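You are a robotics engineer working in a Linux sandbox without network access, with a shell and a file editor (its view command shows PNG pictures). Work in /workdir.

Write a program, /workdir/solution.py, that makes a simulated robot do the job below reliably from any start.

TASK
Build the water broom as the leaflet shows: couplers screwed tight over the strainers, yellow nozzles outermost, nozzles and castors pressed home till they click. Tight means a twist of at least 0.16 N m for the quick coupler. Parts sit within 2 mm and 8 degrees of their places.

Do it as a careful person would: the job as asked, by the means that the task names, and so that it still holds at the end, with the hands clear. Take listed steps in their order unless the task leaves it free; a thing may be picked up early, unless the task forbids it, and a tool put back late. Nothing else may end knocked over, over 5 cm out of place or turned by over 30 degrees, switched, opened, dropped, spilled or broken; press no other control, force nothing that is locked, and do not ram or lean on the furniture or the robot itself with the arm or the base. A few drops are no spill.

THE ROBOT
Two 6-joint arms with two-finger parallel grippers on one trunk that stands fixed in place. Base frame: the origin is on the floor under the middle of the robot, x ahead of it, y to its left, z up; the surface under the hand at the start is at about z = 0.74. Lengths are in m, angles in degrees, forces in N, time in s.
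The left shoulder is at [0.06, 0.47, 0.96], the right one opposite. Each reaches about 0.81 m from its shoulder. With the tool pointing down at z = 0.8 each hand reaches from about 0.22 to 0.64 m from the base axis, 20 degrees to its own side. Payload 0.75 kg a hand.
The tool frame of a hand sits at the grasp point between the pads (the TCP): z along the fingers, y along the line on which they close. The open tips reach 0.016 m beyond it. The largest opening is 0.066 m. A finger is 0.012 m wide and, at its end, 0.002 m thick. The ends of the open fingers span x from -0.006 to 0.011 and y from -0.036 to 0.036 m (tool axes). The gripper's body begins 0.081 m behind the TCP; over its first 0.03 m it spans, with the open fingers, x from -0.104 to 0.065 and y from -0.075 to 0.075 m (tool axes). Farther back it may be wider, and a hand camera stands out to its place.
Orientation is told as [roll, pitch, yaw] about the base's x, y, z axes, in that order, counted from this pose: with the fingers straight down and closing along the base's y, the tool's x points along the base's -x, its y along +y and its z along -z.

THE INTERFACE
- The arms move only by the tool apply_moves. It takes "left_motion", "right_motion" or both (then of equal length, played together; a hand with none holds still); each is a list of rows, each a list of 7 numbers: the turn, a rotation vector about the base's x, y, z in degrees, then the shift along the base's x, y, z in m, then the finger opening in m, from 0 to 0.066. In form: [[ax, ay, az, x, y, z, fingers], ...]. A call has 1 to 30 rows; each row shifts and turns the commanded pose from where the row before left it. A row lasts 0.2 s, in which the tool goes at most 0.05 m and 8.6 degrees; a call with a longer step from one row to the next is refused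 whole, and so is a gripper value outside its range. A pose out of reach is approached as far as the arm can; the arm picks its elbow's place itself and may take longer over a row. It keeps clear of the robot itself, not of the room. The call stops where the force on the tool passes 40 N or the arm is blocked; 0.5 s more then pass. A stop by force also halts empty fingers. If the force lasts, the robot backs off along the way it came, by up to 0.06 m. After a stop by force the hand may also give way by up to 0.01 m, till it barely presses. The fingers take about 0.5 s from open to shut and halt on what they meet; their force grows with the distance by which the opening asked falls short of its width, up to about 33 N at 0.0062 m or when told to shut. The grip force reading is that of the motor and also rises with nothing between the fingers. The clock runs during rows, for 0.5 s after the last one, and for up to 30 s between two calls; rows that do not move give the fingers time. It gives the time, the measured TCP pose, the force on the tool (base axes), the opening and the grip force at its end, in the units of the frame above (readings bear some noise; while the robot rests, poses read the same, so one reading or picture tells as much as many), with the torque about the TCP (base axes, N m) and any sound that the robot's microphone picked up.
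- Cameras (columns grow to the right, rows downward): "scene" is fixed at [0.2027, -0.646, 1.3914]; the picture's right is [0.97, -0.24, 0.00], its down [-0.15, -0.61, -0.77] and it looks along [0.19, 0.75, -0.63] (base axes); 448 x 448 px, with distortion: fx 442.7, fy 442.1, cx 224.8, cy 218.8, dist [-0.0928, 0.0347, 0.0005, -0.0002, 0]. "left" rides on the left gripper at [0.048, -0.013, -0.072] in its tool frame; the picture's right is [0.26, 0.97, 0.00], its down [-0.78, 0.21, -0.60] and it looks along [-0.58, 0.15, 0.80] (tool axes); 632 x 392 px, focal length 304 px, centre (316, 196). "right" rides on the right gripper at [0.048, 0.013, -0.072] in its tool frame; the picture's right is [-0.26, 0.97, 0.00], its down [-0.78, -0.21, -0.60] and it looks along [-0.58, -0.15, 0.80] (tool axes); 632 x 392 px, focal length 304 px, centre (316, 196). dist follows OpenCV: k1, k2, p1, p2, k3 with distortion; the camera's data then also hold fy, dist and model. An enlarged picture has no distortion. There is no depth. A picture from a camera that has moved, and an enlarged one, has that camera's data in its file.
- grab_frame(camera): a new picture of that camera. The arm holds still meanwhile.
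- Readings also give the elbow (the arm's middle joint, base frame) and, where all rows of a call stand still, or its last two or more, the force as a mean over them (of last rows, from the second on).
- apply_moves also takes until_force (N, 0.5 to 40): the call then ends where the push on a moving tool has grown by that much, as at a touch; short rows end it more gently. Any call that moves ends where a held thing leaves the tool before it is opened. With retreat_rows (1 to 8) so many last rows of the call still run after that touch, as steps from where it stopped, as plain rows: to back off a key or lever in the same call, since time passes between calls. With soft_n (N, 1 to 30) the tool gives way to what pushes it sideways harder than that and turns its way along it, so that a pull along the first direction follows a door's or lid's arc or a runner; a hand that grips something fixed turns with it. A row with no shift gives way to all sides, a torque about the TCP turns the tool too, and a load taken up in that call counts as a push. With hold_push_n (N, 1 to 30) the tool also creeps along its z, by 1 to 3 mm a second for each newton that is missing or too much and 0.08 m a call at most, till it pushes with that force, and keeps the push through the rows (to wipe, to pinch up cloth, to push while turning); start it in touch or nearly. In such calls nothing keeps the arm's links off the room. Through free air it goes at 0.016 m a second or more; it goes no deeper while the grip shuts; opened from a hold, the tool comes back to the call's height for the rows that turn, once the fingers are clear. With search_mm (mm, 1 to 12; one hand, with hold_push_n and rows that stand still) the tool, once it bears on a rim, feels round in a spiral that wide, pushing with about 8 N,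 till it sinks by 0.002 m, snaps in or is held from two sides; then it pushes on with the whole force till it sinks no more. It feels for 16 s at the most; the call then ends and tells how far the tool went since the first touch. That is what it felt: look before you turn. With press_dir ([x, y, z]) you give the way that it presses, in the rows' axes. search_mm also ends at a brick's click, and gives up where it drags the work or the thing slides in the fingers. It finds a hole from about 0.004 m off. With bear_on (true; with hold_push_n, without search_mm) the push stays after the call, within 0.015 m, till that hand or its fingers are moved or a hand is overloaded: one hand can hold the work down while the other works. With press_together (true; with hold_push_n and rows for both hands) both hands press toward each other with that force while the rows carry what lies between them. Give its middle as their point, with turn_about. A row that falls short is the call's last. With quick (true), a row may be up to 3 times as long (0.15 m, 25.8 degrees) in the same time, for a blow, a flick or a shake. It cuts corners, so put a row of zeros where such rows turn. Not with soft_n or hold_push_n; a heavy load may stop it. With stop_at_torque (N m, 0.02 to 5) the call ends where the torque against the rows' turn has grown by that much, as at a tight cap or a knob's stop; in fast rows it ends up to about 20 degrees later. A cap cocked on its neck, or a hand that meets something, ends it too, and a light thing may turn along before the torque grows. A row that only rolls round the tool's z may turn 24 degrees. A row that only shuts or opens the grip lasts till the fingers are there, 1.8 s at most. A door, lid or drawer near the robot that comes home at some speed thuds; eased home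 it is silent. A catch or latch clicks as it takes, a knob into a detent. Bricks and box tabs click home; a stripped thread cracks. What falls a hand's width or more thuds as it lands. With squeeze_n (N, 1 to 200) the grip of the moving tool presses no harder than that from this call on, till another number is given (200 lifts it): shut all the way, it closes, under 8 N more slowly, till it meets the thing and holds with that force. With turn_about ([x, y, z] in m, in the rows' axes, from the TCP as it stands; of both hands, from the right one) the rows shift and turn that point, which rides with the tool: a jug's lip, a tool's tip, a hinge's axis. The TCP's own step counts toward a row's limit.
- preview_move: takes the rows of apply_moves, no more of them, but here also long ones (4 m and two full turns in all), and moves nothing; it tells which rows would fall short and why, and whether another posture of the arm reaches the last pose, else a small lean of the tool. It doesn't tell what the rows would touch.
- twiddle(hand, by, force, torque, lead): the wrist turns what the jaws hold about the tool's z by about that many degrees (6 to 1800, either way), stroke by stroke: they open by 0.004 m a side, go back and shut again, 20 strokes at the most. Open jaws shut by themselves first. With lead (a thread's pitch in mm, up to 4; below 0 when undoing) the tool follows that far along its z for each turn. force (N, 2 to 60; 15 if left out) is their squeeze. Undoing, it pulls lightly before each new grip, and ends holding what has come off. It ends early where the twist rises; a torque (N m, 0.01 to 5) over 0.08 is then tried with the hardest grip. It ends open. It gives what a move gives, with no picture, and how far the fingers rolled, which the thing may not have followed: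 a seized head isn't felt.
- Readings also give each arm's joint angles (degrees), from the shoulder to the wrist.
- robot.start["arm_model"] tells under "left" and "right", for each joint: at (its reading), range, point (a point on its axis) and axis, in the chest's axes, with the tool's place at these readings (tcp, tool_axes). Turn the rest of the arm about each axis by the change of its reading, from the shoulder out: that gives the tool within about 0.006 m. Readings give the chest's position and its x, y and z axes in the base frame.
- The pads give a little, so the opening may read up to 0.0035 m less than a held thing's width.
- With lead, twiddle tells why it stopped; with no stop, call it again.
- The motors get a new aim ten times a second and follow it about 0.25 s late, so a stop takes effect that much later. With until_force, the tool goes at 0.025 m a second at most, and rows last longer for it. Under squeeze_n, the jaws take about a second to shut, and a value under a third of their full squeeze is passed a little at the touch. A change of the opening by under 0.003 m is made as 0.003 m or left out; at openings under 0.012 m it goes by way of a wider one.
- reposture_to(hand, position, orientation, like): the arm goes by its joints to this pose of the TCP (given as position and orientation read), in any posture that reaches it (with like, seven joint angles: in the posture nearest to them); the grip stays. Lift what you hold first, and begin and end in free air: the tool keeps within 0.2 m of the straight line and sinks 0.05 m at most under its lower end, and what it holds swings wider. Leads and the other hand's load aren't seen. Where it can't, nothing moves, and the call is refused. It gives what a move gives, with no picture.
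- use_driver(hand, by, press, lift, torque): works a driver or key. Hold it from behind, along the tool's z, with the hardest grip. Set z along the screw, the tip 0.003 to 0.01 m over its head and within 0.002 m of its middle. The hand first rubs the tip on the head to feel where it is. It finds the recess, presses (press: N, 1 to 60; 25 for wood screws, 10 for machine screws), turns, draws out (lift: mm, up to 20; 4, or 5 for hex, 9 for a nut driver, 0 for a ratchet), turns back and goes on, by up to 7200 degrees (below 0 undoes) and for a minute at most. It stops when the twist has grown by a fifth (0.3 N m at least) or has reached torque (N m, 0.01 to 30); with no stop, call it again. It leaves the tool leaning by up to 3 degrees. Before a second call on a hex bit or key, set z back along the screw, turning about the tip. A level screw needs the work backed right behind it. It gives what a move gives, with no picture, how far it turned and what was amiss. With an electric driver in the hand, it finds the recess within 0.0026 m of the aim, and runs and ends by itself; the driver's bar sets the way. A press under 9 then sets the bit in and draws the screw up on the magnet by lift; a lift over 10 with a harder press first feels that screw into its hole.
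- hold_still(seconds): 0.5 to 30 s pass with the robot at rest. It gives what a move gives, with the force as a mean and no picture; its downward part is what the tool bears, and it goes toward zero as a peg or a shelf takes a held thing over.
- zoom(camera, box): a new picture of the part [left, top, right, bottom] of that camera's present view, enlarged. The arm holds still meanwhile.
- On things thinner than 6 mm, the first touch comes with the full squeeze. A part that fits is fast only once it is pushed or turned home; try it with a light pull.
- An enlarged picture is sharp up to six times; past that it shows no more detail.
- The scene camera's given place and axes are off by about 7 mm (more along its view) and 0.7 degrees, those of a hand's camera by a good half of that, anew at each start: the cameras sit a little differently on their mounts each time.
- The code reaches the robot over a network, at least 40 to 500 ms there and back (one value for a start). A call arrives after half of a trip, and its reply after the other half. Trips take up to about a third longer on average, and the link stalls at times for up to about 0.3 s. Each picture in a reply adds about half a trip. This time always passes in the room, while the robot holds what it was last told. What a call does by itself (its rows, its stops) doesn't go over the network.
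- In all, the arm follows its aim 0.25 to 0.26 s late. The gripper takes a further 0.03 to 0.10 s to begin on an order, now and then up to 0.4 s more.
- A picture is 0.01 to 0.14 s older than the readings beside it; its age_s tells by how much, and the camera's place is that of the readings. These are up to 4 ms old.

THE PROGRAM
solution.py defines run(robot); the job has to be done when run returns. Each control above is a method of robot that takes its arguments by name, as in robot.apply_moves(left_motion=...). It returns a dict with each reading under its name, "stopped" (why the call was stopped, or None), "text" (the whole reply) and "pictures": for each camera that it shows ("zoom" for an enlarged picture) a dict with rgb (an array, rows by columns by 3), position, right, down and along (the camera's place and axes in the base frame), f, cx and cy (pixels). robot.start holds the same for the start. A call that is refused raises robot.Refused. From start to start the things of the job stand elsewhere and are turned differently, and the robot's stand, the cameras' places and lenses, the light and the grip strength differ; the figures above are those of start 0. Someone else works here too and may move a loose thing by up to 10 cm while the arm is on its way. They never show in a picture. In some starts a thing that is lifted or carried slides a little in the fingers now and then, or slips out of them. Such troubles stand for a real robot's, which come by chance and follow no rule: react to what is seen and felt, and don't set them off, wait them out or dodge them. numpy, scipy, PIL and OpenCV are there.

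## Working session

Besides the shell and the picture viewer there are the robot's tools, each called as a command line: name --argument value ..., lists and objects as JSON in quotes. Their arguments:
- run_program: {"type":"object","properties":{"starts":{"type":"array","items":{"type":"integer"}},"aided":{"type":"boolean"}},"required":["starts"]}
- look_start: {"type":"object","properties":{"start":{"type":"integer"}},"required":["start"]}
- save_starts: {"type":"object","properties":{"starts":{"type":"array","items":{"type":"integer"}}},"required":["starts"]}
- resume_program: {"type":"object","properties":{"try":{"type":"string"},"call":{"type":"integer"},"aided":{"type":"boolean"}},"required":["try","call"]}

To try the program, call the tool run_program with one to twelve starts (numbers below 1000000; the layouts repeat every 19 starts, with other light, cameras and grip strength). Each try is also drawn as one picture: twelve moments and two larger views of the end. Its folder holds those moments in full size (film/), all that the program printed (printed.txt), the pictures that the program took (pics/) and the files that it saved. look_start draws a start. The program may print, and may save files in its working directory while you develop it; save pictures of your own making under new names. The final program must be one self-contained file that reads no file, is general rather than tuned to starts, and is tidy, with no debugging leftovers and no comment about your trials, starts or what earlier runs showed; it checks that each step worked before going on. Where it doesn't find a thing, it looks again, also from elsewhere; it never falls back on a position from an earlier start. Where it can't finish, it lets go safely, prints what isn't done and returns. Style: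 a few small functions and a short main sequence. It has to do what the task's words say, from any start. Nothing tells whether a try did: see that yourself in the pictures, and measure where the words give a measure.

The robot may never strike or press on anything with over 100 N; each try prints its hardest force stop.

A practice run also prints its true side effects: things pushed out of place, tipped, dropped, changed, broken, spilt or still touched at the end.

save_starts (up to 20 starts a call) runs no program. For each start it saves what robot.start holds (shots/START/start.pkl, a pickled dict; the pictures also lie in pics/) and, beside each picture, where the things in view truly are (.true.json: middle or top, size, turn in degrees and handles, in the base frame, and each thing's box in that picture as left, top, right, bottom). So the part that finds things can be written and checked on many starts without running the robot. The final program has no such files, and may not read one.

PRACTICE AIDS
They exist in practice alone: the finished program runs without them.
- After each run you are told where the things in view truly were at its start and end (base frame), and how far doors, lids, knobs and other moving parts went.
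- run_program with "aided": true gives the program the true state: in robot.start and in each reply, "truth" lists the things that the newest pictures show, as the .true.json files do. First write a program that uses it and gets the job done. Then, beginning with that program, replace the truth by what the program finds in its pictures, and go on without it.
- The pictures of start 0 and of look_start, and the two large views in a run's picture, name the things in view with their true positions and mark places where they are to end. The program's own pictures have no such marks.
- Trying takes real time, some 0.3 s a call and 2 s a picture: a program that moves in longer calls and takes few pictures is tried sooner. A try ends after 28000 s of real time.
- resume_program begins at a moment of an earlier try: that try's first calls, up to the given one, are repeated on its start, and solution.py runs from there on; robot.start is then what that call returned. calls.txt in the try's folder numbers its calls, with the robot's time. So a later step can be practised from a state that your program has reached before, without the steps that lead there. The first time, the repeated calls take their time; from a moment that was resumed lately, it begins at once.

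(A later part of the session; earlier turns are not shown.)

View /workdir/v/a.png

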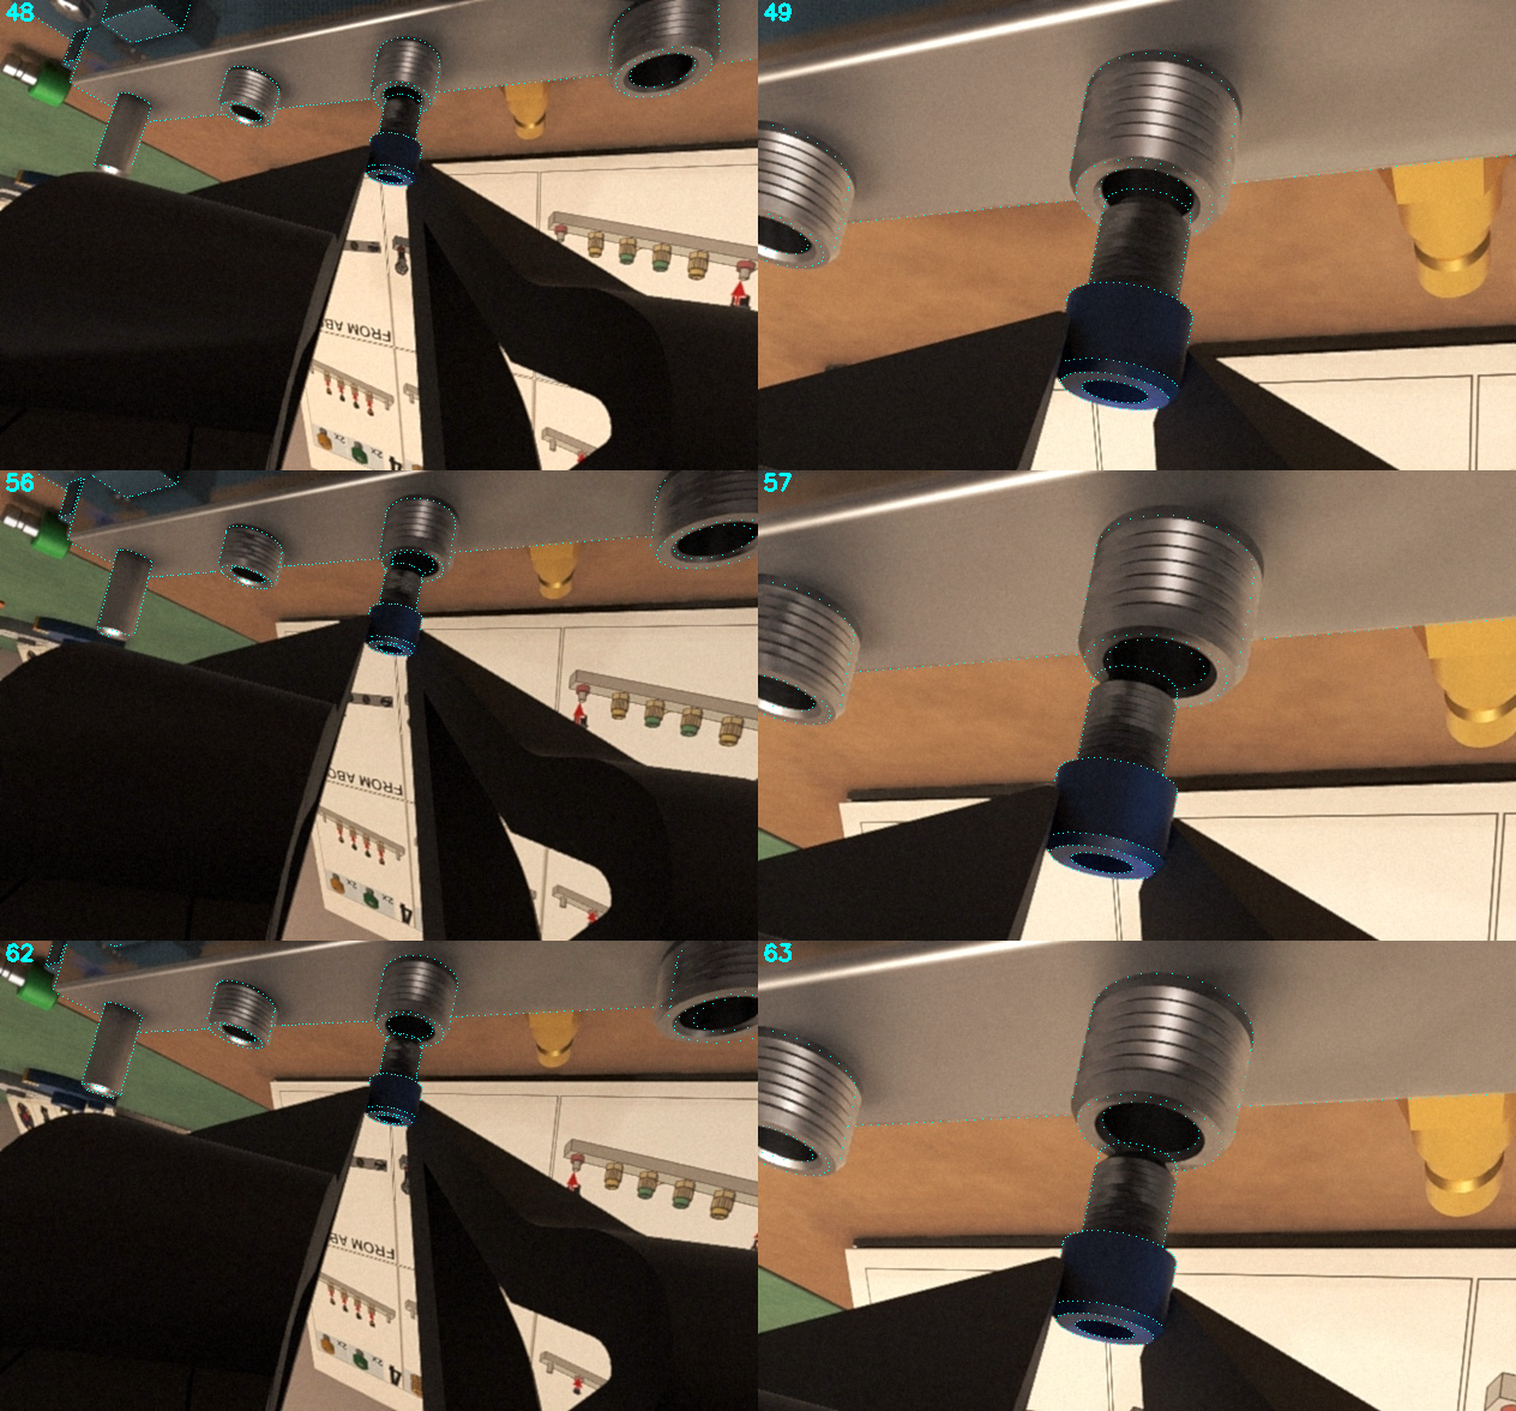

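```bash
cd /workdir && for s in 1 12 4; do echo == $s; grep "foot\|aligned\|first touch\|MISHAP\|checkpoint\|move \|STUCK\|hex\|tighten\|spin\|look coupler" runs/025_start$s/say.txt | cut -c1-150 | sed 's/ TEXT the//; s/tool went since the first touch//' ; done
```

```text
== 1
[38 65] checkpoint 0
[38 65] move strainer [-247.     3.1   11.7] [0. 0. 1.] left tilt 57 direct True merit 2.0
[51 90]   foot [1.  2.1 4.7] lean 1.9 [-1.8  1.7  1.7]
[54 95]   aligned [-0.4 -0.8 -0.6  0.7 -0.2  0.2]
[55 114]    left : [0.0018, 0.0008, -0.0004]
[58 116]   foot [  0.8  -0.2 -11. ] lean 0.3 [-3.7  3.2  4. ]
[61 119] checkpoint 1
[61 119] move strainer [-42.9  32.7  10. ] [-0.  0.  1.] left tilt 25 direct True merit 2.06
[73 137]   foot [ 0.   0.7 10.6] lean 1.3 [ 2.1 -1.6  0.7]
[76 142]   aligned [1.2 0.4 1.6 0.  0.3 0.4]
[77 148]    left : [-0.0026, 0.0026, -0.011]
[79 148]   foot [  0.3   0.  -11.2] lean 1.3 [-2.1  1.6  0.8]
[82 152] checkpoint 2
[82 152] move strainer [ -62.9 -119.9    9.5] [-0.  0.  1.] left tilt 25 direct True merit 2.07
[95 169]   foot [-0.5 -5.3 23.3] lean 1.4 [-0.3  1.5 -0.3]
[97 173]   aligned [ 0.   0.4 -1.9  0.4  0.7  0.3]
[98 191]    left : [-0.0048, 0.0022, -0.0111]
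[101 192]   foot [  0.1  -0.2 -10.8] lean 1.9 [-1.9  0.4 -0.4]
[104 196] checkpoint 3
[104 196] move strainer [-190.3  109.6   11.2] [-0. -0.  1.] left tilt 33 direct True merit 1.58
[116 217]   foot [-0.4  0.1  8.3] lean 2.2 [ 1.3 -0.4 -1.3]
[117 219]   aligned [-1.4 -0.5 -1.5 -0.  -0.2 -0.7]
[118 225]    left : [-0.0008, 0.0, -0.0102]
[120 225]   foot [  0.2   0.5 -10.4] lean 3.1 [0.4 1.  0.9]
[123 228] checkpoint 4
[123 228] move coupler [-37.4 256.   11.4] [-0.7  0.7  0. ] left tilt 57 direct True merit 2.38
[127 238]   look coupler 0.93 [-0.4 -0.5  0.2 -0.9 -0.4 -0.6] at [-26.  242.9  10.1] [-7.   7.1  0.3] bench True 0.96 243 1 [-0.4 -0.3  0.3  0.2 -1.1 
[139 257]   foot [-1.5  3.6  3.8] lean 3.0 [-0.5  0.   0.1]
[143 263]   aligned [ 0.   0.2 -1.3 -1.1 -0.3 -0.4]
[144 274]    left : [-0.005, 0.0022, -0.0076]
[146 274]   foot [ -0.4  -0.6 -15.4] lean 1.7 [-1.5  1.4  2.7]
[149 277]   look coupler 0.99 [ 1.3  0.7  7.9  0.3  0.8 -0.2] at [ -0.1 -84.1  38.4] [-0.  0. 10.] bench True 0.68 453 12 [ 0.   0.   0.  -0.3  0.1  0
[149 277] spin left tilt 42 -84 -4 door -32 turns 3.15
[152 284]   look coupler 1.05 [ 0.5  0.   1.   0.2  0.1 -0.1] at [  0.2 -84.2  38.3] [ 0.  -0.1 10. ] bench True 0.81 632 1 [ 0.4 -0.3  0.5 -0.8 -0.1 
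[197 418]   look coupler 1.04 [ 0.5  0.1 -0.6 -0.4  0.1 -4.8] at [ -0.2 -84.   33.6] [ 0.  -0.1 10. ] bench False 0.6 636 12 [-0.2  0.6 -0.1  1.6 -0.1
[197 418] tighten left tilt 46 -72 0 door -28 start -49 corner 71.38420038100308
[200 423]   look coupler 1.04 [ 0.2 -0.1 -0.1  0.8 -0.2 -0.2] at [  0.6 -84.2  33.3] [-0. -0. 10.] bench True 0.77 622 1 [ 0.2 -0.3  0.2  0.4 -0.  -0.
[206 434]   hex friction -0.03 w 27.0 twist 0.04
[207 434]   hex -51 w 27.0 twist 0.17 [-3.8  2.1  1.6] [ 0.1  0.2 -0.1 -0.7  0.4 -0. ]
[208 435]   hex -54 w 26.7 twist 0.17 [-3.6  1.6  1.2] [ 0.   0.2  0.3 -0.7  0.4 -0. ]
[209 436]   hex -56 w 26.7 twist 0.19 [-4.8  2.6  0.9] [-0.1  0.2  0.1 -0.4  0.6  0.1]
[210 437]   hex -59 w 26.4 twist 0.19 [-4.6  2.6  1.6] [-0.2  0.3  0.1 -0.4  0.7  0.2]
[211 438]   hex -61 w 26.4 twist 0.11 [-4.2  2.7  1. ] [-0.1  0.3 -0.1 -0.5  0.7  0.1]
[212 439]   hex -64 w 26.0 twist 0.12 [-4.6  2.5  1.1] [-0.5  0.5 -0.1 -0.3  1.2  0.1]
[213 439]   hex -66 w 25.4 twist 0.05 [-4.   2.6  1.4] [-0.4  0.5 -0.2 -0.3  1.5  0.3]
[214 443] spin left tilt 42 -80 -4 door -36 turns 0.69
[217 447]   look coupler 1.07 [ 0.4  0.2 -0.2  0.4 -0.1 -0.3] at [  1.1 -84.4  33. ] [ 0.  -0.1 10. ] bench True 0.79 651 1 [ 0.2 -0.1 -0.1  0.6  0.1 
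[234 489]   look coupler 1.06 [ 0.1  0.  -0.3 -0.1  0.1  0. ] at [  1.  -84.3  33. ] [ 0. -0. 10.] bench True 0.8 658 1 [-0.3 -0.2 -0.1  0.2  0.8  0. 
[234 489] tighten left tilt 46 -68 0 door -28 start -49 corner 70.72884734598541
[237 493]   look coupler 1.05 [ 0.1 -0.1  0.  -0.2  0.1  0.1] at [  0.7 -84.2  33.1] [-0. -0. 10.] bench True 0.8 622 1 [-0.  -0.3 -0.2  0.2  0.8 -0.6
[243 504]   hex friction 0.07 w 27.0 twist -0.15
[244 504]   hex -52 w 27.0 twist 0.01 [ 0.6 -1.4 -2.3] [ 0.   0.3 -0.1 -0.2  0.7 -0.2]
[245 505]   hex -54 w 26.7 twist 0.05 [-1.5 -0.5  0.4] [ 0.1  0.2 -0.2 -0.8  1.3 -0.3]
[246 506]   hex -57 w 26.7 twist 0.11 [-4.1  2.4  1.4] [ 0.2  0.5 -0.1 -0.8  1.5 -0.4]
[247 507]   hex -59 w 26.4 twist 0.11 [-4.5  2.6  2.3] [ 0.1  0.6 -0.3 -0.7  1.8 -0. ]
[248 508]   hex -62 w 26.4 twist 0.01 [-4.   3.   0.2] [-0.2  0.3 -0.5 -0.4  1.5 -0.1]
[249 509]   hex -64 w 26.0 twist -0.02 [-4.   2.8  0.9] [ 0.   0.5 -0.2 -0.7  1.6 -0.2]
[250 509]   hex -67 w 25.4 twist -0.07 [-2.6  1.3  0.1] [-0.2  0.3 -0.2 -0.6  1.9 -0.3]
[251 513] spin left tilt 42 -80 -4 door -36 turns 0.6
[254 517]   look coupler 1.05 [ 0.3 -0.   0.2  0.   0.2 -0. ] at [  0.8 -84.   33.1] [-0. -0. 10.] bench True 0.79 637 1 [ 0.  -0.3 -0.1 -0.1  0.1 -0.
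[266 547]   look coupler 1.06 [-0.1  0.  -0.4  0.5 -0.4 -0.3] at [  1.3 -84.4  32.7] [ 0.  0. 10.] bench True 0.82 647 1 [-0.3  0.1 -0.3  0.7  0.8 -0.
[266 547] tighten left tilt 46 -68 -4 door -28 start -50 corner 70.48720714344128
[269 551]   look coupler 1.05 [ 0.1 -0.2  0.2 -0.2  0.3  0.3] at [  1.1 -84.   33.1] [-0. -0. 10.] bench True 0.8 595 1 [-0.1 -0.3 -0.3  0.2  0.8 -0.4
[276 563]   hex friction 0.07 w 27.0 twist -0.03
[277 564]   hex -52 w 27.0 twist 0.06 [ 5.2 -4.7  0.3] [ 0.2  0.1 -0.  -0.9  0.9 -1.1]
[278 564]   hex -55 w 26.7 twist -0.0 [ 1.5 -1.5  0.4] [ 0.2  0.  -0.1 -1.6  2.  -1.1]
[279 565]   hex -57 w 26.7 twist 0.08 [-2.6  0.7  0.2] [ 0.3  0.2 -0.2 -1.6  2.6 -1.1]
[280 566]   hex -60 w 26.4 twist 0.05 [-4.1  4.3  1.5] [ 0.3  0.4  0.  -1.5  3.  -1.3]
[281 567]   hex -62 w 26.0 twist 0.05 [-4.5  3.3  0.5] [ 0.1  0.4 -0.2 -1.3  3.  -1.3]
[282 568]   hex -65 w 25.7 twist 0.07 [-5.5  3.6  0.6] [ 0.2  0.8  0.1 -0.9  2.5 -1. ]
[283 569]   hex -67 w 25.4 twist -0.15 [-4.2  4.   1. ] [ 0.2  0.5 -0.1 -1.3  2.9 -1. ]
[284 572] spin left tilt 42 -80 -4 door -40 turns 0.6
[287 576]   look coupler 1.06 [-0.   0.1 -0.1  0.4 -0.4 -0.5] at [  1.4 -84.4  32.6] [ 0.  0. 10.] bench True 0.8 645 1 [-0.2 -0.  -0.3  0.7 -0.  -0.6
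[298 605]   look coupler 1.06 [-0.1  0.2 -0.3  0.2 -0.4 -0.1] at [  1.6 -84.7  32.5] [ 0.  0. 10.] bench True 0.79 634 1 [-0.1  0.  -0.2  0.4  0.5 -0.
[298 605] tighten left tilt 46 -68 -4 door -28 start -50 corner 70.34763384873558
[301 609]   look coupler 1.06 [ 0.1 -0.2  0.3 -0.4  0.3  0.4] at [  1.2 -84.5  32.9] [-0. -0. 10.] bench True 0.77 604 1 [-0.  -0.1 -0.2  0.1  0.4 -0.
[306 618]   hex friction 0.04 w 27.0 twist 0.06
[307 619]   hex -52 w 27.0 twist 0.19 [-3.5  2.8  0.2] [ 0.5  0.4 -0.2 -1.2  2.5 -1.2]
[308 620]   hex -55 w 26.7 twist 0.13 [-4.4  2.3  1.5] [ 0.1  0.3 -0.  -1.3  2.6 -1.3]
[309 621]   hex -57 w 26.7 twist 0.13 [-5.   1.9  0.9] [ 0.2  0.6  0.1 -1.2  2.7 -1. ]
[310 622]   hex -60 w 26.4 twist 0.12 [-3.3  2.1  0.3] [ 0.   0.5 -0.  -1.3  3.1 -1.2]
[311 622]   hex -62 w 26.0 twist 0.03 [-5.1  3.9  2.7] [ 0.2  0.6 -0.2 -1.4  3.7 -1.1]
[312 623]   hex -65 w 25.7 twist -0.24 [-3.3  2.6  0.8] [ 0.1  0.2 -0.5 -1.4  3.8 -1.2]
[313 624]   hex -67 w 24.8 twist -0.1 [-4.6  4.3  0.8] [ 0.1  0.5 -0.4 -0.8  3.7 -0.9]
[314 628] spin left tilt 42 -80 -4 door -40 turns 0.6
[317 632]   look coupler 1.04 [ 0.1  0.1  0.2  0.5 -0.4 -0.4] at [  1.7 -84.8  32.5] [ 0. -0. 10.] bench True 0.82 595 1 [-0.2 -0.1 -0.3  0.1 -0.1 -0.
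[328 660]   look coupler 1.06 [ 0.3 -0.2  0.1 -0.6  0.8  0.6] at [  1.  -84.   33.1] [-0.  -0.1 10. ] bench True 0.81 629 1 [ 0.2 -0.2  0.2 -0.6 -0.3 
[328 660] tighten left tilt 46 -68 0 door -28 start -49 corner 70.98203795209332
[331 665]   look coupler 1.03 [ 0.2 -0.2  0.3 -0.3  0.8 -0.5] at [  0.7 -83.2  32.6] [-0. -0. 10.] bench True 0.81 655 1 [ 0.  -0.2  0.1 -0.5  0.4 -0.
[337 675]   hex friction 0.02 w 27.0 twist -0.02
[338 676]   hex -52 w 27.0 twist 0.04 [ 6.6 -6.2 -4. ] [ 0.3  0.3 -0.1 -1.   0.2 -0.8]
[339 677]   hex -54 w 26.7 twist 0.07 [-0.4 -0.3 -0.3] [-0.   0.1  0.  -1.4  0.7 -0.6]
[340 678]   hex -57 w 26.7 twist 0.1 [-3.3  0.6 -0.4] [ 0.   0.5 -0.2 -1.3  1.2 -0.7]
[341 679]   hex -59 w 26.4 twist 0.12 [-2.4  1.2 -0.4] [-0.1  0.8 -0.1 -1.3  1.6 -0.4]
[342 680]   hex -62 w 26.0 twist 0.07 [-3.6  1.7 -1.2] [-0.   0.7 -0.4 -1.5  2.1 -0.8]
[343 680]   hex -64 w 25.7 twist -0.01 [-2.9  0.6  0.1] [-0.2  0.5 -0.2 -1.6  2.6 -0.8]
[344 681]   hex -67 w 25.1 twist -0.17 [-4.9  3.1  1.4] [-0.1  0.2 -0.3 -1.4  2.5 -0.7]
[345 685] spin left tilt 42 -80 -4 door -36 turns 0.6
[348 689]   look coupler 1.06 [-0.2 -0.2 -1.1  1.  -0.9 -0.3] at [  1.7 -84.   32.3] [-0.  0. 10.] bench True 0.77 598 1 [-0.4 -0.4 -0.7  0.4  0.4 -1.
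[358 716]   look coupler 1.05 [-0.3  0.1 -0.2  0.2 -0.4 -0.1] at [  2.  -84.4  32.2] [ 0.   0.1 10. ] bench True 0.79 622 1 [-0.1  0.4 -0.1  0.9  0.2 
[358 716] tighten left tilt 46 -68 -4 door -32 start -50 corner 70.0122986710015
[361 721]   look coupler 1.05 [-0.   0.1  0.3 -0.2  0.1  0.3] at [  1.7 -84.3  32.5] [ 0.  0. 10.] bench True 0.77 599 1 [-0.2  0.  -0.5  0.8 -0.  -0.
[367 731]   hex friction 0.04 w 27.0 twist -0.14
[368 732]   hex -52 w 27.0 twist -0.0 [ 2.3 -2.5 -0.5] [ 0.2 -0.  -0.2 -0.5  1.4 -1.2]
[369 732]   hex -55 w 26.7 twist 0.13 [-3.   0.5 -0.3] [-0.   0.6  0.1 -1.   2.4 -1. ]
[370 733]   hex -57 w 26.7 twist 0.11 [-4.3  0.8  0.1] [ 0.2  0.7  0.1 -1.   2.7 -0.9]
[371 734]   hex -60 w 26.4 twist 0.07 [-4.7  1.8  1.6] [ 0.1  0.7 -0.  -0.7  2.6 -1. ]
[372 735]   hex -62 w 26.0 twist 0.09 [-3.7  2.8  1.2] [-0.1  0.7  0.4 -0.7  3.1 -1. ]
[373 736]   hex -65 w 25.7 twist 0.08 [-3.8  3.9  0.8] [-0.   0.8  0.2 -0.9  3.7 -1.2]
[374 737]   hex -67 w 25.1 twist -0.16 [-4.5  4.   1.1] [-0.   0.5  0.  -0.8  4.  -1. ]
[375 741] STUCK the coupler could not be screwed tight
== 12
[33 49] checkpoint 0
[33 49] move strainer [-44.8  32.1  10. ] [-0.  0.  1.] left tilt 33 direct True merit 1.97
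[46 72]   foot [-3.1 -2.  13.9] lean 1.1 [-2.   2.5  1.1]
[49 77]   aligned [-0.1 -0.6  0.1  0.7 -0.4  0.1]
[50 83]    left : [-0.002, 0.0021, -0.011]
[52 83]   foot [  0.9  -0.4 -11.3] lean 0.4 [-2.1  1.5  2.2]
[55 86] checkpoint 1
[55 86] move strainer [-143.3   12.9   10.4] [0. 0. 1.] right tilt 25 direct True merit 2.05
[69 110]   foot [ 0.9  1.3 15.3] lean 1.1 [-3.5 -3.4  0.3]
[71 114]   aligned [ 0.   0.3  1.6 -0.4 -0.2 -1. ]
[72 132]    right : [-0.0037, 0.0001, 0.0]
[75 133]   foot [1.  2.8 0.2] lean 0.7 [-1.7 -1.   1.6]
[77 136]   aligned [ 1.1  0.1  2.5 -0.2 -0.3 -0.6]
[78 154]    right : [-0.0015, 0.0008, -0.0001]
[81 155]   foot [3.8 4.5 0.2] lean 1.1 [-1.9 -0.6  2. ]
[85 161]   aligned [ 1.5 -0.5  3.6  0.4 -0.2 -0.7]
[86 179]    right : [0.0001, -0.0013, -0.0001]
[89 180]   foot [5.  1.1 0.1] lean 2.5 [-1.8 -1.1  1.7]
[94 187]   aligned [ 0.4  0.2  2.4 -0.6 -1.  -0.1]
[95 196]    right : [-0.0039, -0.0041, -0.011]
[97 196]   foot [  0.8   0.1 -11.2] lean 0.6 [-1.9 -2.6  2.1]
[100 200] checkpoint 2
[100 200] move strainer [-96.1 -25.5  10.3] [0. 0. 1.] left tilt 25 direct True merit 1.87
[113 221]   foot [ 0.1 -0.  18.7] lean 2.0 [-1.   1.3 -0.2]
[115 225]   aligned [-1.2 -0.6 -3.7  0.5  0.   0.7]
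[116 232]    left : [-0.0032, 0.0024, -0.011]
[118 232]   foot [  0.7  -0.2 -11.2] lean 0.1 [-1.7  1.5  3.8]
[121 235] checkpoint 3
[121 235] move strainer [-51.9 122.   12.7] [ 0.  0. -1.] left tilt -135 direct False merit -3.5
[139 266] move strainer [-135.1  120.9   24.6] [1. 0. 0.] left tilt 62 direct True merit -0.25
[153 303]   foot [ 5.5 -3.  16.9] lean 0.9 [ 1.4 -0.9  0.4]
[155 306]   aligned [0.2 0.6 2.4 0.8 0.1 0.3]
[156 309]    left : [0.0005, 0.0004, -0.0088]
[158 309]   foot [ 0.2 -0.1 -9.7] lean 2.6 [-0.7 -0.3  1.1]
[161 313] checkpoint 4
[161 313] move coupler [ -72.2 -259.    12.1] [0.2 1.  0. ] right tilt 62 direct True merit 2.35
[165 324]   look coupler 0.92 [ 0.8  0.   0.1  0.5  0.7 -0.9] at [ -74.5 -275.9   10.7] [1.6 9.9 0.4] bench True 0.84 294 1 [ 0.1  0.4 -0.3 -0.1 -1.4 
[174 338]   foot [ 0.9  3.9 12.6] lean 1.0 [ 0.2  1.4 -1.4]
[177 342]   aligned [ 0.3 -0.3  3.8  0.6  0.9  0.5]
[178 360]    right : [-0.0013, -0.0033, -0.0009]
[181 361]   foot [ 2.  -3.  -8.5] lean 0.9 [-0.2  0.1  0.3]
[185 367]   aligned [-0.3  0.4  3.1 -0.5  0.8 -1.4]
[186 379]    right : [-0.0017, 0.0009, -0.0078]
[188 379]   foot [  1.1   0.6 -15.8] lean 0.5 [-0.2  1.5 -1.5]
[191 383]   look coupler 1.01 [ 0.  -1.3 -0.3 -0.9 -0.5  0.1] at [  0.3 -28.   38.2] [-0.1 -0.  10. ] bench True 0.72 613 1 [-0.3 -0.6 -0.2 -0.2  0.3 
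[191 383] spin left tilt 42 -88 4 door -20 turns 3.15
[195 397]   look coupler 1.06 [ 0.2 -0.2  0.1  0.4 -0.  -0.1] at [  0.4 -28.1  38.1] [-0. -0. 10.] bench True 0.78 885 1 [ 0.  -0.1 -0.1 -0.  -0.2  0.
[240 525]   look coupler 1.03 [ 0.2  0.2 -1.2  0.3 -0.1 -4.7] at [  0.7 -28.2  33.5] [ 0. -0. 10.] bench True 0.63 866 12 [ 0.   0.2  0.2  0.3 -1.1  0
[240 525] tighten left tilt 42 -92 4 door -24 start -38 corner 142.46972320899297
[243 530]   look coupler 1.05 [ 0.3 -0.1 -0.   0.   0.1  0. ] at [  0.7 -28.1  33.5] [-0. -0. 10.] bench True 0.75 807 1 [ 0.1 -0.1  0.1  0.3 -1.1  0.
[249 540]   hex friction 0.02 w 26.7 twist -0.01
[250 540]   hex -40 w 27.0 twist 0.14 [-2.8  0.8  3.3] [-0.3 -0.1  0.4  0.2 -0.9  1.1]
[251 541]   hex -43 w 26.7 twist 0.16 [ 0.6 -2.2 -0.5] [-0.4 -0.2  0.1  0.6 -1.1  1.1]
[252 542]   hex -45 w 26.7 twist 0.12 [-2.  -0.6  1.8] [-0.4 -0.1 -0.2  0.4 -1.1  1. ]
[253 543]   hex -48 w 26.5 twist 0.1 [-4.7  1.7  1.4] [-0.4  0.2 -0.2 -0.1 -0.6  1.2]
[254 544]   hex -50 w 26.2 twist 0.1 [-3.3  2.6  2.2] [-0.5  0.1  0.1  0.1 -1.3  1.2]
[255 544]   hex -53 w 25.9 twist -0.03 [-2.4  0.9  0.1] [-0.6 -0.1 -0.1 -0.3 -1.   1.3]
[256 545]   hex -55 w 25.7 twist -0.04 [-4.5  3.1  2.7] [-0.6  0.2 -0.4 -0.4 -0.7  1.5]
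[257 548] spin left tilt 42 -88 4 door -20 turns 0.63
[260 552]   look coupler 1.04 [ 0.1  0.3 -0.1  0.3 -0.2  0. ] at [  1.  -28.3  33.5] [ 0. -0. 10.] bench True 0.79 808 1 [-0.1  0.2 -0.2 -0.  -0.9  0.
[270 581]   look coupler 1.04 [ 0.2  0.3  0.2 -0.4  0.1  0.1] at [  0.6 -28.2  33.6] [ 0. -0. 10.] bench True 0.79 815 1 [ 0.1  0.   0.1  0.8 -0.1  0.
[270 581] tighten left tilt 42 -92 4 door -24 start -37 corner 142.53272233077632
[273 584]   look coupler 1.06 [ 0.4  0.1  0.1 -1.   0.5 -0.8] at [ -0.4 -27.7  32.8] [ 0.  -0.1 10. ] bench True 0.75 798 1 [ 0.2 -0.   0.  -0.2 -0.4 
[278 593]   hex friction 0.04 w 26.7 twist 0.02
[279 594]   hex -40 w 27.0 twist 0.14 [ 3.9 -4.7 -0.1] [-0.1 -0.2 -0.  -0.1 -1.   0.6]
[280 594]   hex -42 w 26.7 twist 0.15 [ 3.3 -4.2  0.1] [-0.3 -0.2  0.1  0.1 -1.2  0.6]
[281 595]   hex -45 w 26.7 twist 0.09 [-1.7  0.2  2. ] [-0.1 -0.1  0.  -0.3 -1.1  0.5]
[282 596]   hex -47 w 26.5 twist 0.06 [-2.6  1.3  0.7] [-0.2  0.1 -0.3 -0.3 -0.8  0.5]
[283 597]   hex -50 w 26.2 twist 0.01 [-0.9 -0.7  0.4] [-0.1 -0.1  0.1 -0.6 -0.6  0.6]
[284 598]   hex -52 w 25.9 twist -0.02 [-1.8 -0.4  1.1] [-0.3 -0.1  0.  -1.  -0.2  0.6]
[285 598]   hex -55 w 25.4 twist -0.03 [-3.7  2.8  2. ] [-0.2  0.  -0.3 -0.8  0.1  0.5]
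[286 602] spin left tilt 42 -88 4 door -20 turns 0.73
[289 605]   look coupler 1.05 [ 0.2  0.2 -0.2  1.1 -0.4  0.6] at [  0.7 -28.1  33.5] [ 0. -0. 10.] bench True 0.72 841 1 [ 0.   0.1 -0.2  0.2 -0.1  0.
[301 638]   look coupler 1.02 [ 0.1 -0.  -0.1 -0.2 -0.4  0.2] at [  0.5 -28.5  33.7] [-0. -0. 10.] bench True 0.74 867 1 [-0.1 -0.1  0.3 -0.7  0.5 -0.
[301 638] tighten left tilt 42 -88 4 door -28 start -38 corner 142.3729631635952
[304 642]   look coupler 1.04 [ 0.4  0.1  0.4 -0.6  0.4  0.1] at [ -0.1 -28.1  33.8] [ 0.  -0.1 10. ] bench True 0.77 766 1 [ 0.2 -0.   0.4 -0.8  0.1 
[308 649]   hex friction -0.01 w 27.0 twist 0.09
[309 650]   hex -40 w 26.7 twist 0.23 [ 5.2 -5.3 -2. ] [-0.2  0.2  0.1 -0.5  0.3 -1.2]
[310 650]   hex -43 w 26.7 twist 0.22 [ 4.3 -3.8 -1.6] [-0.2  0.1  0.2 -0.7  0.3 -1.3]
[311 651]   hex -45 w 26.7 twist 0.13 [-1.7  0.7  1.8] [-0.1  0.3  0.2 -1.2  0.8 -1. ]
[312 652]   hex -48 w 26.5 twist 0.12 [-3.3  2.4  1.7] [-0.2  0.3  0.1 -1.1  0.8 -1. ]
[313 652]   hex -50 w 26.2 twist 0.06 [-3.7  2.8  3. ] [-0.1  0.5 -0.  -1.7  1.4 -0.8]
[314 653]   hex -53 w 25.7 twist 0.06 [-4.2  2.3  2.2] [-0.2  0.6 -0.3 -1.6  1.7 -0.7]
[315 654]   hex -55 w 25.4 twist 0.02 [-5.4  3.   2.5] [-0.3  0.7  0.  -1.2  1.7 -0.8]
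[316 658] spin left tilt 42 -88 4 door -20 turns 0.76
[319 661]   look coupler 1.04 [ 0.3 -0.  -0.2  0.6 -0.1 -0.2] at [  0.4 -28.2  33.6] [-0. -0. 10.] bench True 0.76 799 1 [ 0.1 -0.1  0.2 -0.5 -0.8  0.
[338 707]   look coupler 1.06 [ 0.2  0.1 -0.1  0.   0.1 -0. ] at [  0.5 -28.1  33.6] [ 0. -0. 10.] bench True 0.75 872 1 [-0.1  0.2 -0.1  0.5  0.4  0.
[338 707] tighten left tilt 42 -88 4 door -24 start -37 corner 142.51030393544576
[341 711]   look coupler 1.04 [ 0.3  0.2 -0.   0.1  0.   0.1] at [  0.5 -28.1  33.7] [ 0.  -0.1 10. ] bench True 0.74 810 1 [ 0.2  0.2  0.1  0.1 -0.3 
[346 720]   hex friction 0.02 w 26.7 twist 0.06
[347 720]   hex -40 w 27.0 twist 0.23 [-1.9  1.4  1.9] [-0.3  0.2 -0.  -0.8 -0.2 -0.3]
[348 721]   hex -42 w 26.7 twist 0.13 [ 1.9 -1.9 -1.8] [-0.1  0.2 -0.1 -0.7 -0.3 -0.3]
[349 722]   hex -45 w 26.7 twist 0.11 [-5.5  4.6  2.8] [ 0.1  0.3  0.1 -0.7 -0.1 -0.4]
[350 723]   hex -47 w 26.5 twist 0.11 [-5.3  3.1  3.1] [-0.1  0.1 -0.1 -0.3 -0.8 -0.4]
[351 724]   hex -50 w 26.2 twist 0.05 [-2.3  0.6  1.7] [-0.3  0.3 -0.4 -0.3 -1.3 -0.3]
[352 724]   hex -52 w 25.9 twist 0.0 [-3.9  2.5  1.6] [-0.1  0.4 -0.3 -0.3 -1.4 -0.2]
[353 725]   hex -55 w 25.7 twist -0.01 [-1.6  1.1  1.4] [-0.4  0.4 -0.3 -0.4 -0.9 -0.1]
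[354 729] spin left tilt 42 -88 4 door -20 turns 0.71
[357 732]   look coupler 1.03 [ 0.2  0.3 -0.   0.2  0.1  0. ] at [  0.8 -28.   33.7] [ 0. -0. 10.] bench True 0.76 835 1 [ 0.   0.2 -0.   0.2 -0.1  0.
[372 768]   look coupler 1.04 [ 0.1  0.2 -0.1 -0.2 -0.  -0.1] at [  0.6 -28.   33.5] [ 0. -0. 10.] bench True 0.76 883 1 [-0.1 -0.   0.1 -0.   0.1 -0.
[372 768] tighten left tilt 42 -92 4 door -24 start -38 corner 142.40827268075864
[375 772]   look coupler 1.06 [ 0.2 -0.2  0.1  0.1  0.  -0. ] at [  0.6 -28.   33.5] [-0. -0. 10.] bench True 0.76 806 1 [ 0.1 -0.2  0.1 -0.  -0.3  0.
[380 781]   hex friction 0.01 w 27.0 twist -0.02
[381 782]   hex -40 w 27.0 twist 0.26 [ 0.7 -1.7 -0.6] [-0.2  0.5  0.5 -1.3  0.5 -1. ]
[382 782]   hex -43 w 26.7 twist 0.17 [ 1.6 -2.  -0.9] [ 0.2  0.2  0.2 -1.2  0.1 -1.1]
[383 783]   hex -45 w 26.7 twist 0.16 [-3.4  1.3  1.2] [ 0.1  0.4  0.1 -1.4  0.1 -1.1]
[384 784]   hex -48 w 26.5 twist 0.13 [-2.4  0.7 -0.2] [ 0.1  0.3  0.  -1.7  0.4 -1. ]
[385 785]   hex -50 w 26.2 twist 0.07 [-4.1  2.9  0.6] [ 0.2  0.6  0.1 -1.8  0.8 -0.8]
[386 786]   hex -53 w 25.9 twist 0.02 [-2.7  1.7  0.8] [-0.1  0.4 -0.1 -1.4  0.9 -0.6]
[387 786]   hex -55 w 25.4 twist 0.0 [-4.1  2.3  0.2] [ 0.1  0.8 -0.3 -1.5  1.2 -0.6]
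[388 790] spin left tilt 42 -88 4 door -20 turns 0.68
[391 793]   look coupler 1.04 [ 0.2  0.1 -0.1 -0.3  0.1 -0.2] at [  0.3 -27.9  33.3] [ 0. -0. 10.] bench True 0.76 789 1 [ 0.  -0.1  0.1 -0.2 -0.3  0.
[404 826]   look coupler 1.03 [ 0.1 -0.1 -0.1  0.6 -0.2 -0.1] at [  0.9 -28.1  33.3] [-0. -0. 10.] bench True 0.72 825 1 [-0.1 -0.2 -0.1  0.3  0.2 -0.
[404 826] tighten left tilt 42 -88 4 door -24 start -38 corner 142.30607788602637
[407 830]   look coupler 1.04 [ 0.2  0.1  0.1 -0.3 -0.1 -0.2] at [  0.6 -28.2  33.1] [ 0. -0. 10.] bench True 0.75 793 1 [ 0.1  0.  -0.1  0.2 -0.2 -0.
[414 841]   hex friction 0.0 w 26.7 twist -0.12
[415 842]   hex -40 w 26.7 twist 0.15 [ 0.7 -2.   0.6] [-0.3 -0.1 -0.3  0.1 -0.3  0.5]
[416 843]   hex -43 w 26.7 twist 0.16 [ 3.7 -3.4 -0.4] [-0.5 -0.2  0.1  0.2 -0.5  0.4]
[417 844]   hex -45 w 26.7 twist 0.11 [-2.5  1.5  1.2] [-0.4 -0.1 -0.3 -0.3 -0.4  0.4]
[418 844]   hex -48 w 26.5 twist 0.08 [-3.4  1.6  1.2] [-0.2  0.2 -0.  -0.6 -0.1  0.4]
[419 845]   hex -50 w 26.2 twist 0.04 [-3.6  2.3  1.9] [-0.5 -0.1 -0.2 -0.9 -0.3  0.5]
[420 846]   hex -53 w 25.9 twist 0.09 [-4.6  2.4  3. ] [-0.2  0.2 -0.3 -1.  -0.   0.5]
[421 847]   hex -55 w 25.7 twist 0.02 [-4.   1.7  3.1] [-0.5  0.2 -0.2 -0.7  0.2  0.5]
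[422 850] STUCK the coupler could not be screwed tight
== 4
[33 52] checkpoint 0
[33 52] move strainer [-248.4  -54.    12.1] [-0. -0.  1.] left tilt 57 direct True merit 2.0
[46 76]   foot [ 3.  -1.9  7.3] lean 2.8 [-0.2 -0.7  0. ]
[47 78]   aligned [-0.2  0.9 -1.9 -0.2 -0.4 -0.1]
[48 82]    left : [0.0001, -0.0001, -0.0096]
[50 82]   foot [  0.9  -0.5 -11.1] lean 0.3 [-2.1  1.8  3.2]
[53 86] checkpoint 1
[53 86] move strainer [ -58.  -262.4    9.8] [-0. -0.  1.] right tilt 57 direct True merit 2.01
[66 111]   foot [-2.7  0.1  2.6] lean 0.8 [ 2.8  1.1 -0.3]
[70 118]   aligned [-0.6  0.7  1.6 -0.8  0.3  0.4]
[71 125]    right : [-0.004, -0.0023, -0.0108]
[73 125]   foot [ -0.6  -0.4 -10.5] lean 3.0 [-1.  -0.3  2.8]
[76 129] checkpoint 2
[76 129] move strainer [-74.3 240.3   9.6] [-0. -0.  1.] left tilt 25 direct True merit 2.1
[89 152]   foot [-1.   1.   7.7] lean 2.9 [-0.8 -0.1  0.2]
[92 158]   aligned [-0.3 -0.6  0.1 -0.5  0.6 -0.8]
[93 167]    left : [-0.0028, 0.0021, -0.0109]
[95 167]   foot [  0.9  -0.2 -11.2] lean 1.8 [ 0.9 -2.1  0.7]
[98 170] checkpoint 3
[98 170] move strainer [-48.6  24.2   9.4] [-0.  0.  1.] right tilt 25 direct True merit 2.05
[111 192]   foot [ 0.9  3.1 19.1] lean 1.4 [-0.7 -1.6  0.3]
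[114 197]   aligned [ 0.2 -0.1 -0.7  0.   0.2  0.5]
[115 203]    right : [-0.0028, -0.0014, -0.0108]
[117 203]   foot [ -0.1   0.4 -10.5] lean 1.0 [-0.6 -0.3  2.6]
[120 207] checkpoint 4
[120 207] move coupler [-210.1 -231.8   11.9] [1.  0.1 0. ] right tilt 62 direct True merit 2.54
[123 212]   look coupler 0.93 [16.3  1.   0.3 -0.3  0.8  0.1] at [-228.  -232.4   11.5] [10.   0.7  0.3] bench False 0.96 104 1 [-0.1  0.4 -0.1 -0.5 -
[132 226]   foot [-1.7  0.7 -2.5] lean 0.7 [-1.3 -0.4 -1.7]
[136 233]   aligned [ 0.4 -0.1 -0.2  1.   0.4 -0.2]
[137 251]    right : [-0.0018, -0.0009, -0.0003]
[140 252]   foot [  0.1   0.3 -15.4] lean 1.0 [2.1 2.  1.8]
[143 256]   look coupler 0.96 [-0.5  0.5 -0.   0.7  0.6 -0.6] at [ 0.8 29.  38. ] [-0.1 -0.  10. ] bench True 0.69 536 12 [ 0.2 -1.8  0.2 -1.1  0.6 -0
[143 256] spin left tilt 42 -92 4 door -16 turns 3.15
[147 270]   look coupler 0.98 [-0.1 -0.6 -0.5  0.4 -0.2 -0.2] at [ 0.4 27.9 37.8] [-0.1  0.  10. ] bench True 0.72 853 1 [-0.2 -0.7 -0.1 -0.7 -0.1 -1.
[189 400]   look coupler 0.91 [-0.   0.2  0.9  0.1  0.1 -4.4] at [ 0.5 28.  33.4] [ 0.  0. 10.] bench True 0.64 853 12 [ 0.   0.7  0.4  0.  -1.2  0.9]
[189 400] tighten left tilt 46 -72 -52 door -64 start -60 corner -179.72784174498565
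[192 407]   look coupler 0.9 [ 0.3  0.2  0.2  0.  -0.1 -0.1] at [ 0.5 27.9 33.2] [ 0. -0. 10.] bench True 0.75 685 1 [ 0.4 -0.2  0.3  0.7 -0.3  0. ]
[197 416]   hex friction 0.06 w 27.1 twist 0.01
[198 416]   hex -62 w 27.1 twist 0.09 [ 1.  -1.9 -0.2] [ 0.3  0.1 -0.  -1.   1.2 -0.4]
[199 417]   hex -65 w 26.7 twist 0.15 [-0.6 -1.4  0.8] [-0.1  0.6  0.5 -1.   1.8 -0.9]
[200 418]   hex -67 w 26.7 twist 0.13 [-2.8  0.9  1.7] [-0.1  0.6  0.3 -1.1  2.4 -0.9]
[201 419]   hex -70 w 26.4 twist 0.11 [-4.   2.4  1.8] [-0.   0.9  0.  -1.1  2.8 -0.8]
[202 420]   hex -72 w 26.1 twist 0.06 [-4.5  2.6  1.2] [ 0.   0.5  0.2 -1.   2.7 -0.8]
[203 420]   hex -75 w 25.7 twist 0.03 [-3.3  3.5  0.8] [ 0.2  0.8 -0.2 -0.8  3.1 -0.7]
[204 421]   hex -77 w 25.4 twist 0.02 [-5.1  3.9  3.1] [ 0.2  0.6  0.1 -0.6  2.8 -0.8]
[205 424] spin left tilt 42 -92 4 door -16 turns 0.6
[208 429]   look coupler 0.9 [-0.3  0.9 -0.3 -2.1 -1.  -1. ] at [-1.5 27.  32.3] [ 0.2  0.  10. ] bench True 0.7 836 5 [-0.1  0.2  0.1 -0.1 -0.8  0.1]
[220 463]   look coupler 0.93 [-0.1  0.2  0.2  2.4  0.9  1.2] at [ 0.9 27.9 33.4] [ 0.  0. 10.] bench True 0.63 826 12 [-0.  -0.3  0.1 -0.3  0.9 -0.4]
[220 463] tighten left tilt 46 -72 -52 door -64 start -60 corner -179.58241096344412
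[223 470]   look coupler 0.91 [ 0.3  0.3  0.1 -0.2 -0.1 -0.2] at [ 0.7 27.8 33.3] [ 0.1 -0.1 10. ] bench True 0.76 690 1 [ 0.4  0.   0.2  0.7  0.2 -0.
[230 481]   hex friction 0.04 w 27.1 twist -0.13
[231 482]   hex -62 w 27.1 twist 0.21 [-4.2  2.2  0.6] [-0.1  0.3 -0.2 -0.5  1.2 -0.4]
[232 483]   hex -65 w 26.7 twist 0.21 [-4.3  2.5  1.2] [-0.2  0.3  0.2 -0.3  0.8 -0.6]
[233 484]   hex -67 w 26.7 twist 0.19 [-3.3  1.5  0.9] [-0.2  0.6  0.2 -0.5  1.3 -0.5]
[234 485]   hex -70 w 26.4 twist 0.14 [-3.2  2.3  0.1] [ 0.1  0.4 -0.1 -0.3  0.8 -0.5]
[235 486]   hex -72 w 26.1 twist 0.08 [-3.1  1.8  0.7] [-0.1 -0.  -0.4 -0.2  1.  -0.5]
[236 486]   hex -75 w 25.7 twist 0.03 [-3.9  3.   0.8] [-0.1  0.3 -0.3 -0.1  1.2 -0.5]
[237 487]   hex -77 w 25.4 twist 0.05 [-3.1  3.1  0.1] [ 0.1  0.5 -0.1  0.   1.  -0.3]
[238 490] spin left tilt 42 -92 4 door -16 turns 0.62
[241 495]   look coupler 0.92 [-0.1  0.2 -0.3 -0.1  0.1  0.3] at [ 0.6 27.9 33.6] [ 0.  0. 10.] bench True 0.72 815 1 [-0.1 -0.   0.2 -0.3 -0.2  0.2]
[255 531]   look coupler 0.92 [-0.   0.2  0.1  0.  -0.3  0.2] at [ 0.6 27.6 33.8] [ 0.  0. 10.] bench True 0.75 844 1 [-0.1 -0.  -0.1 -0.2 -0.6 -0.2]
[255 531] tighten left tilt 46 -72 -52 door -64 start -60 corner -179.7303303665599
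[258 537]   look coupler 0.88 [ 0.2  0.   0.3 -0.  -0.3 -0.4] at [ 0.6 27.2 33.4] [ 0. -0. 10.] bench True 0.74 714 1 [ 0.3 -0.2  0.2  0.2 -0.8 -0. ]
[265 548]   hex friction 0.01 w 27.1 twist 0.03
[266 549]   hex -62 w 27.1 twist 0.18 [-3.   1.   0.3] [ 0.2  0.5  0.2 -1.1  1.7 -1.7]
[267 550]   hex -65 w 26.7 twist 0.16 [-2.4  0.9 -0.1] [ 0.3  0.5  0.2 -1.5  2.3 -1.7]
[268 550]   hex -67 w 26.7 twist 0.17 [-2.6  1.9  2.3] [ 0.2  0.3  0.4 -1.6  2.6 -1.7]
[269 551]   hex -70 w 26.4 twist 0.2 [-5.   3.3  1.7] [ 0.3  0.7  0.1 -1.2  2.3 -1.9]
[270 552]   hex -72 w 26.1 twist 0.13 [-5.   3.2  1.1] [ 0.2  0.4  0.3 -1.3  2.7 -2. ]
[271 553]   hex -75 w 25.7 twist 0.1 [-2.9  2.6  0.4] [ 0.5  0.6  0.  -1.4  3.2 -1.8]
[272 554]   hex -77 w 25.1 twist -0.12 [-5.2  3.8  1.1] [ 0.3  0.5 -0.1 -1.   3.4 -1.9]
[273 557] spin left tilt 42 -92 4 door -16 turns 0.88
[276 562]   look coupler 0.93 [ 0.1  0.  -0.2 -0.3  0.2  0.1] at [ 0.3 27.4 33.5] [ 0. -0. 10.] bench True 0.71 831 2 [ 0.1 -0.2  0.3 -0.1 -1.  -0.3]
[291 604]   look coupler 0.91 [0.1 0.  0.  0.  0.2 0.1] at [ 0.3 27.6 33.6] [ 0. -0. 10.] bench True 0.7 819 1 [-0.  -0.1  0.1 -0.8  0.1  0.1]
[291 604] tighten left tilt 46 -72 -52 door -64 start -60 corner -179.58520555360346
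[294 610]   look coupler 0.91 [ 0.1 -0.3  0.2 -0.2  0.6  0.2] at [ 0.1 28.2 33.8] [-0.1 -0.  10. ] bench True 0.76 685 1 [ 0.1 -0.6  0.2 -0.3  0.5  0.
[299 618]   hex friction 0.01 w 27.1 twist 0.04
[300 619]   hex -62 w 27.1 twist 0.17 [ 5.9 -6.  -2.9] [-0.2  0.3  0.4  0.2 -0.4  0.1]
[301 620]   hex -65 w 27.1 twist 0.22 [-4.2  2.3  1. ] [-0.2  0.6  0.3 -0.6  0.3 -0.1]
[302 620]   hex -67 w 26.7 twist 0.15 [-3.4  2.1  0.6] [-0.2  0.3  0.5 -0.9  0.5 -0.2]
[303 621]   hex -70 w 26.4 twist 0.2 [-3.8  2.2  0.8] [-0.1  0.7  0.2 -0.8  0.8 -0.1]
[304 622]   hex -72 w 26.4 twist 0.11 [-3.9  3.6  1.6] [-0.1  0.4  0.  -1.1  1.1 -0.1]
[305 623]   hex -75 w 25.7 twist 0.02 [-5.2  2.1  1.2] [-0.2  0.5 -0.3 -0.6  1.  -0.1]
[306 624]   hex -77 w 25.4 twist 0.04 [-3.3  1.8  0.4] [-0.   0.4 -0.1 -0.9  1.5 -0.1]
[307 627] spin left tilt 42 -92 4 door -16 turns 0.73
[310 632]   look coupler 0.92 [-0.2 -0.  -0.5  0.3 -0.1 -0.2] at [ 0.4 28.2 33.6] [-0.  0. 10.] bench True 0.72 812 1 [-0.3 -0.2 -0.3 -0.1  0.5 -0.1]
[320 662]   look coupler 0.91 [-0.2 -0.1 -0.  -0.1 -0.3  0. ] at [ 0.4 27.9 33.7] [-0.  0. 10.] bench True 0.75 838 1 [-0.  -0.1 -0.2 -0.2 -0.  -0.1]
[320 662] tighten left tilt 46 -72 -52 door -64 start -60 corner -179.90606014528052
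[323 667]   look coupler 0.88 [ 0.1 -0.2  0.7  0.  -0.3 -0.2] at [ 0.4 27.6 33.4] [-0. -0. 10.] bench True 0.75 715 1 [ 0.2 -0.3  0.1  0.1 -0.1 -0.1]
[329 678]   hex friction 0.01 w 27.1 twist -0.04
[330 678]   hex -62 w 27.1 twist 0.21 [-4.9  2.6  2.2] [-0.   0.2 -0.   0.  -0.5  0.2]
[331 679]   hex -65 w 26.7 twist 0.24 [-3.6  2.3  0.7] [-0.2  0.   0.1 -0.   0.1  0.1]
[332 680]   hex -67 w 26.7 twist 0.2 [-2.9  0.3 -1.2] [-0.1  0.3  0.2 -0.   0.   0.1]
[333 681]   hex -70 w 26.4 twist 0.15 [-3.3  3.   0.8] [-0.1  0.1  0.1 -0.2  0.6  0.1]
[334 682]   hex -72 w 26.1 twist 0.1 [-3.6  2.1  0.3] [-0.2 -0.1 -0.1 -0.3  1.   0.2]
[335 682]   hex -75 w 25.7 twist 0.07 [-4.2  2.3  0.8] [-0.1  0.  -0.4 -0.3  0.8  0.1]
[336 683]   hex -77 w 25.4 twist 0.05 [-3.8  3.2  0.3] [-0.2  0.3 -0.2 -0.3  1.   0.1]
[337 686] spin left tilt 42 -92 4 door -16 turns 0.78
[340 691]   look coupler 0.92 [-0.  -0.1 -0.7 -0.1  0.1  0.2] at [ 0.3 27.7 33.6] [-0.  0. 10.] bench True 0.73 827 1 [-0.  -0.2  0.2 -0.3 -0.2 -0.2]
[350 722]   look coupler 0.93 [ 0.   0.2  0.4  0.4  0.1 -0.3] at [ 0.7 27.8 33.4] [ 0. -0. 10.] bench True 0.72 845 1 [0.  0.2 0.1 0.2 0.4 0.2]
[350 722] tighten left tilt 46 -72 -52 door -64 start -60 corner -179.5602676218105
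[353 727]   look coupler 0.93 [ 0.2  0.1  0.1 -0.4  0.3  0. ] at [ 0.4 28.1 33.4] [ 0. -0. 10.] bench True 0.78 687 1 [ 0.1 -0.2  0.1  0.2  0.7  0.2]
[359 737]   hex friction 0.04 w 27.1 twist -0.08
[360 738]   hex -62 w 27.1 twist 0.2 [-0.8  1.1  0.2] [ 0.1  0.3  0.2 -0.5  1.2 -1. ]
[361 738]   hex -65 w 26.7 twist 0.18 [-2.4  1.9 -0.3] [ 0.   0.3  0.2 -1.2  1.9 -1. ]
[362 739]   hex -67 w 26.7 twist 0.14 [-3.6  2.1 -0.6] [ 0.   0.3  0.3 -1.2  2.2 -0.9]
[363 740]   hex -70 w 26.4 twist 0.14 [-4.   2.5  0.5] [ 0.1  0.5  0.3 -0.9  2.7 -1. ]
[364 741]   hex -72 w 26.4 twist 0.18 [-5.6  2.9  1. ] [ 0.1  0.5  0.2 -0.8  2.7 -1. ]
[365 742]   hex -75 w 25.7 twist 0.09 [-4.3  2.5  0.4] [ 0.2  0.4  0.  -0.8  2.4 -0.5]
[366 742]   hex -77 w 25.4 twist 0.03 [-4.5  2.6  0.8] [-0.1  0.4 -0.3 -0.9  2.8 -0.5]
[367 746] STUCK the coupler could not be screwed tight
```

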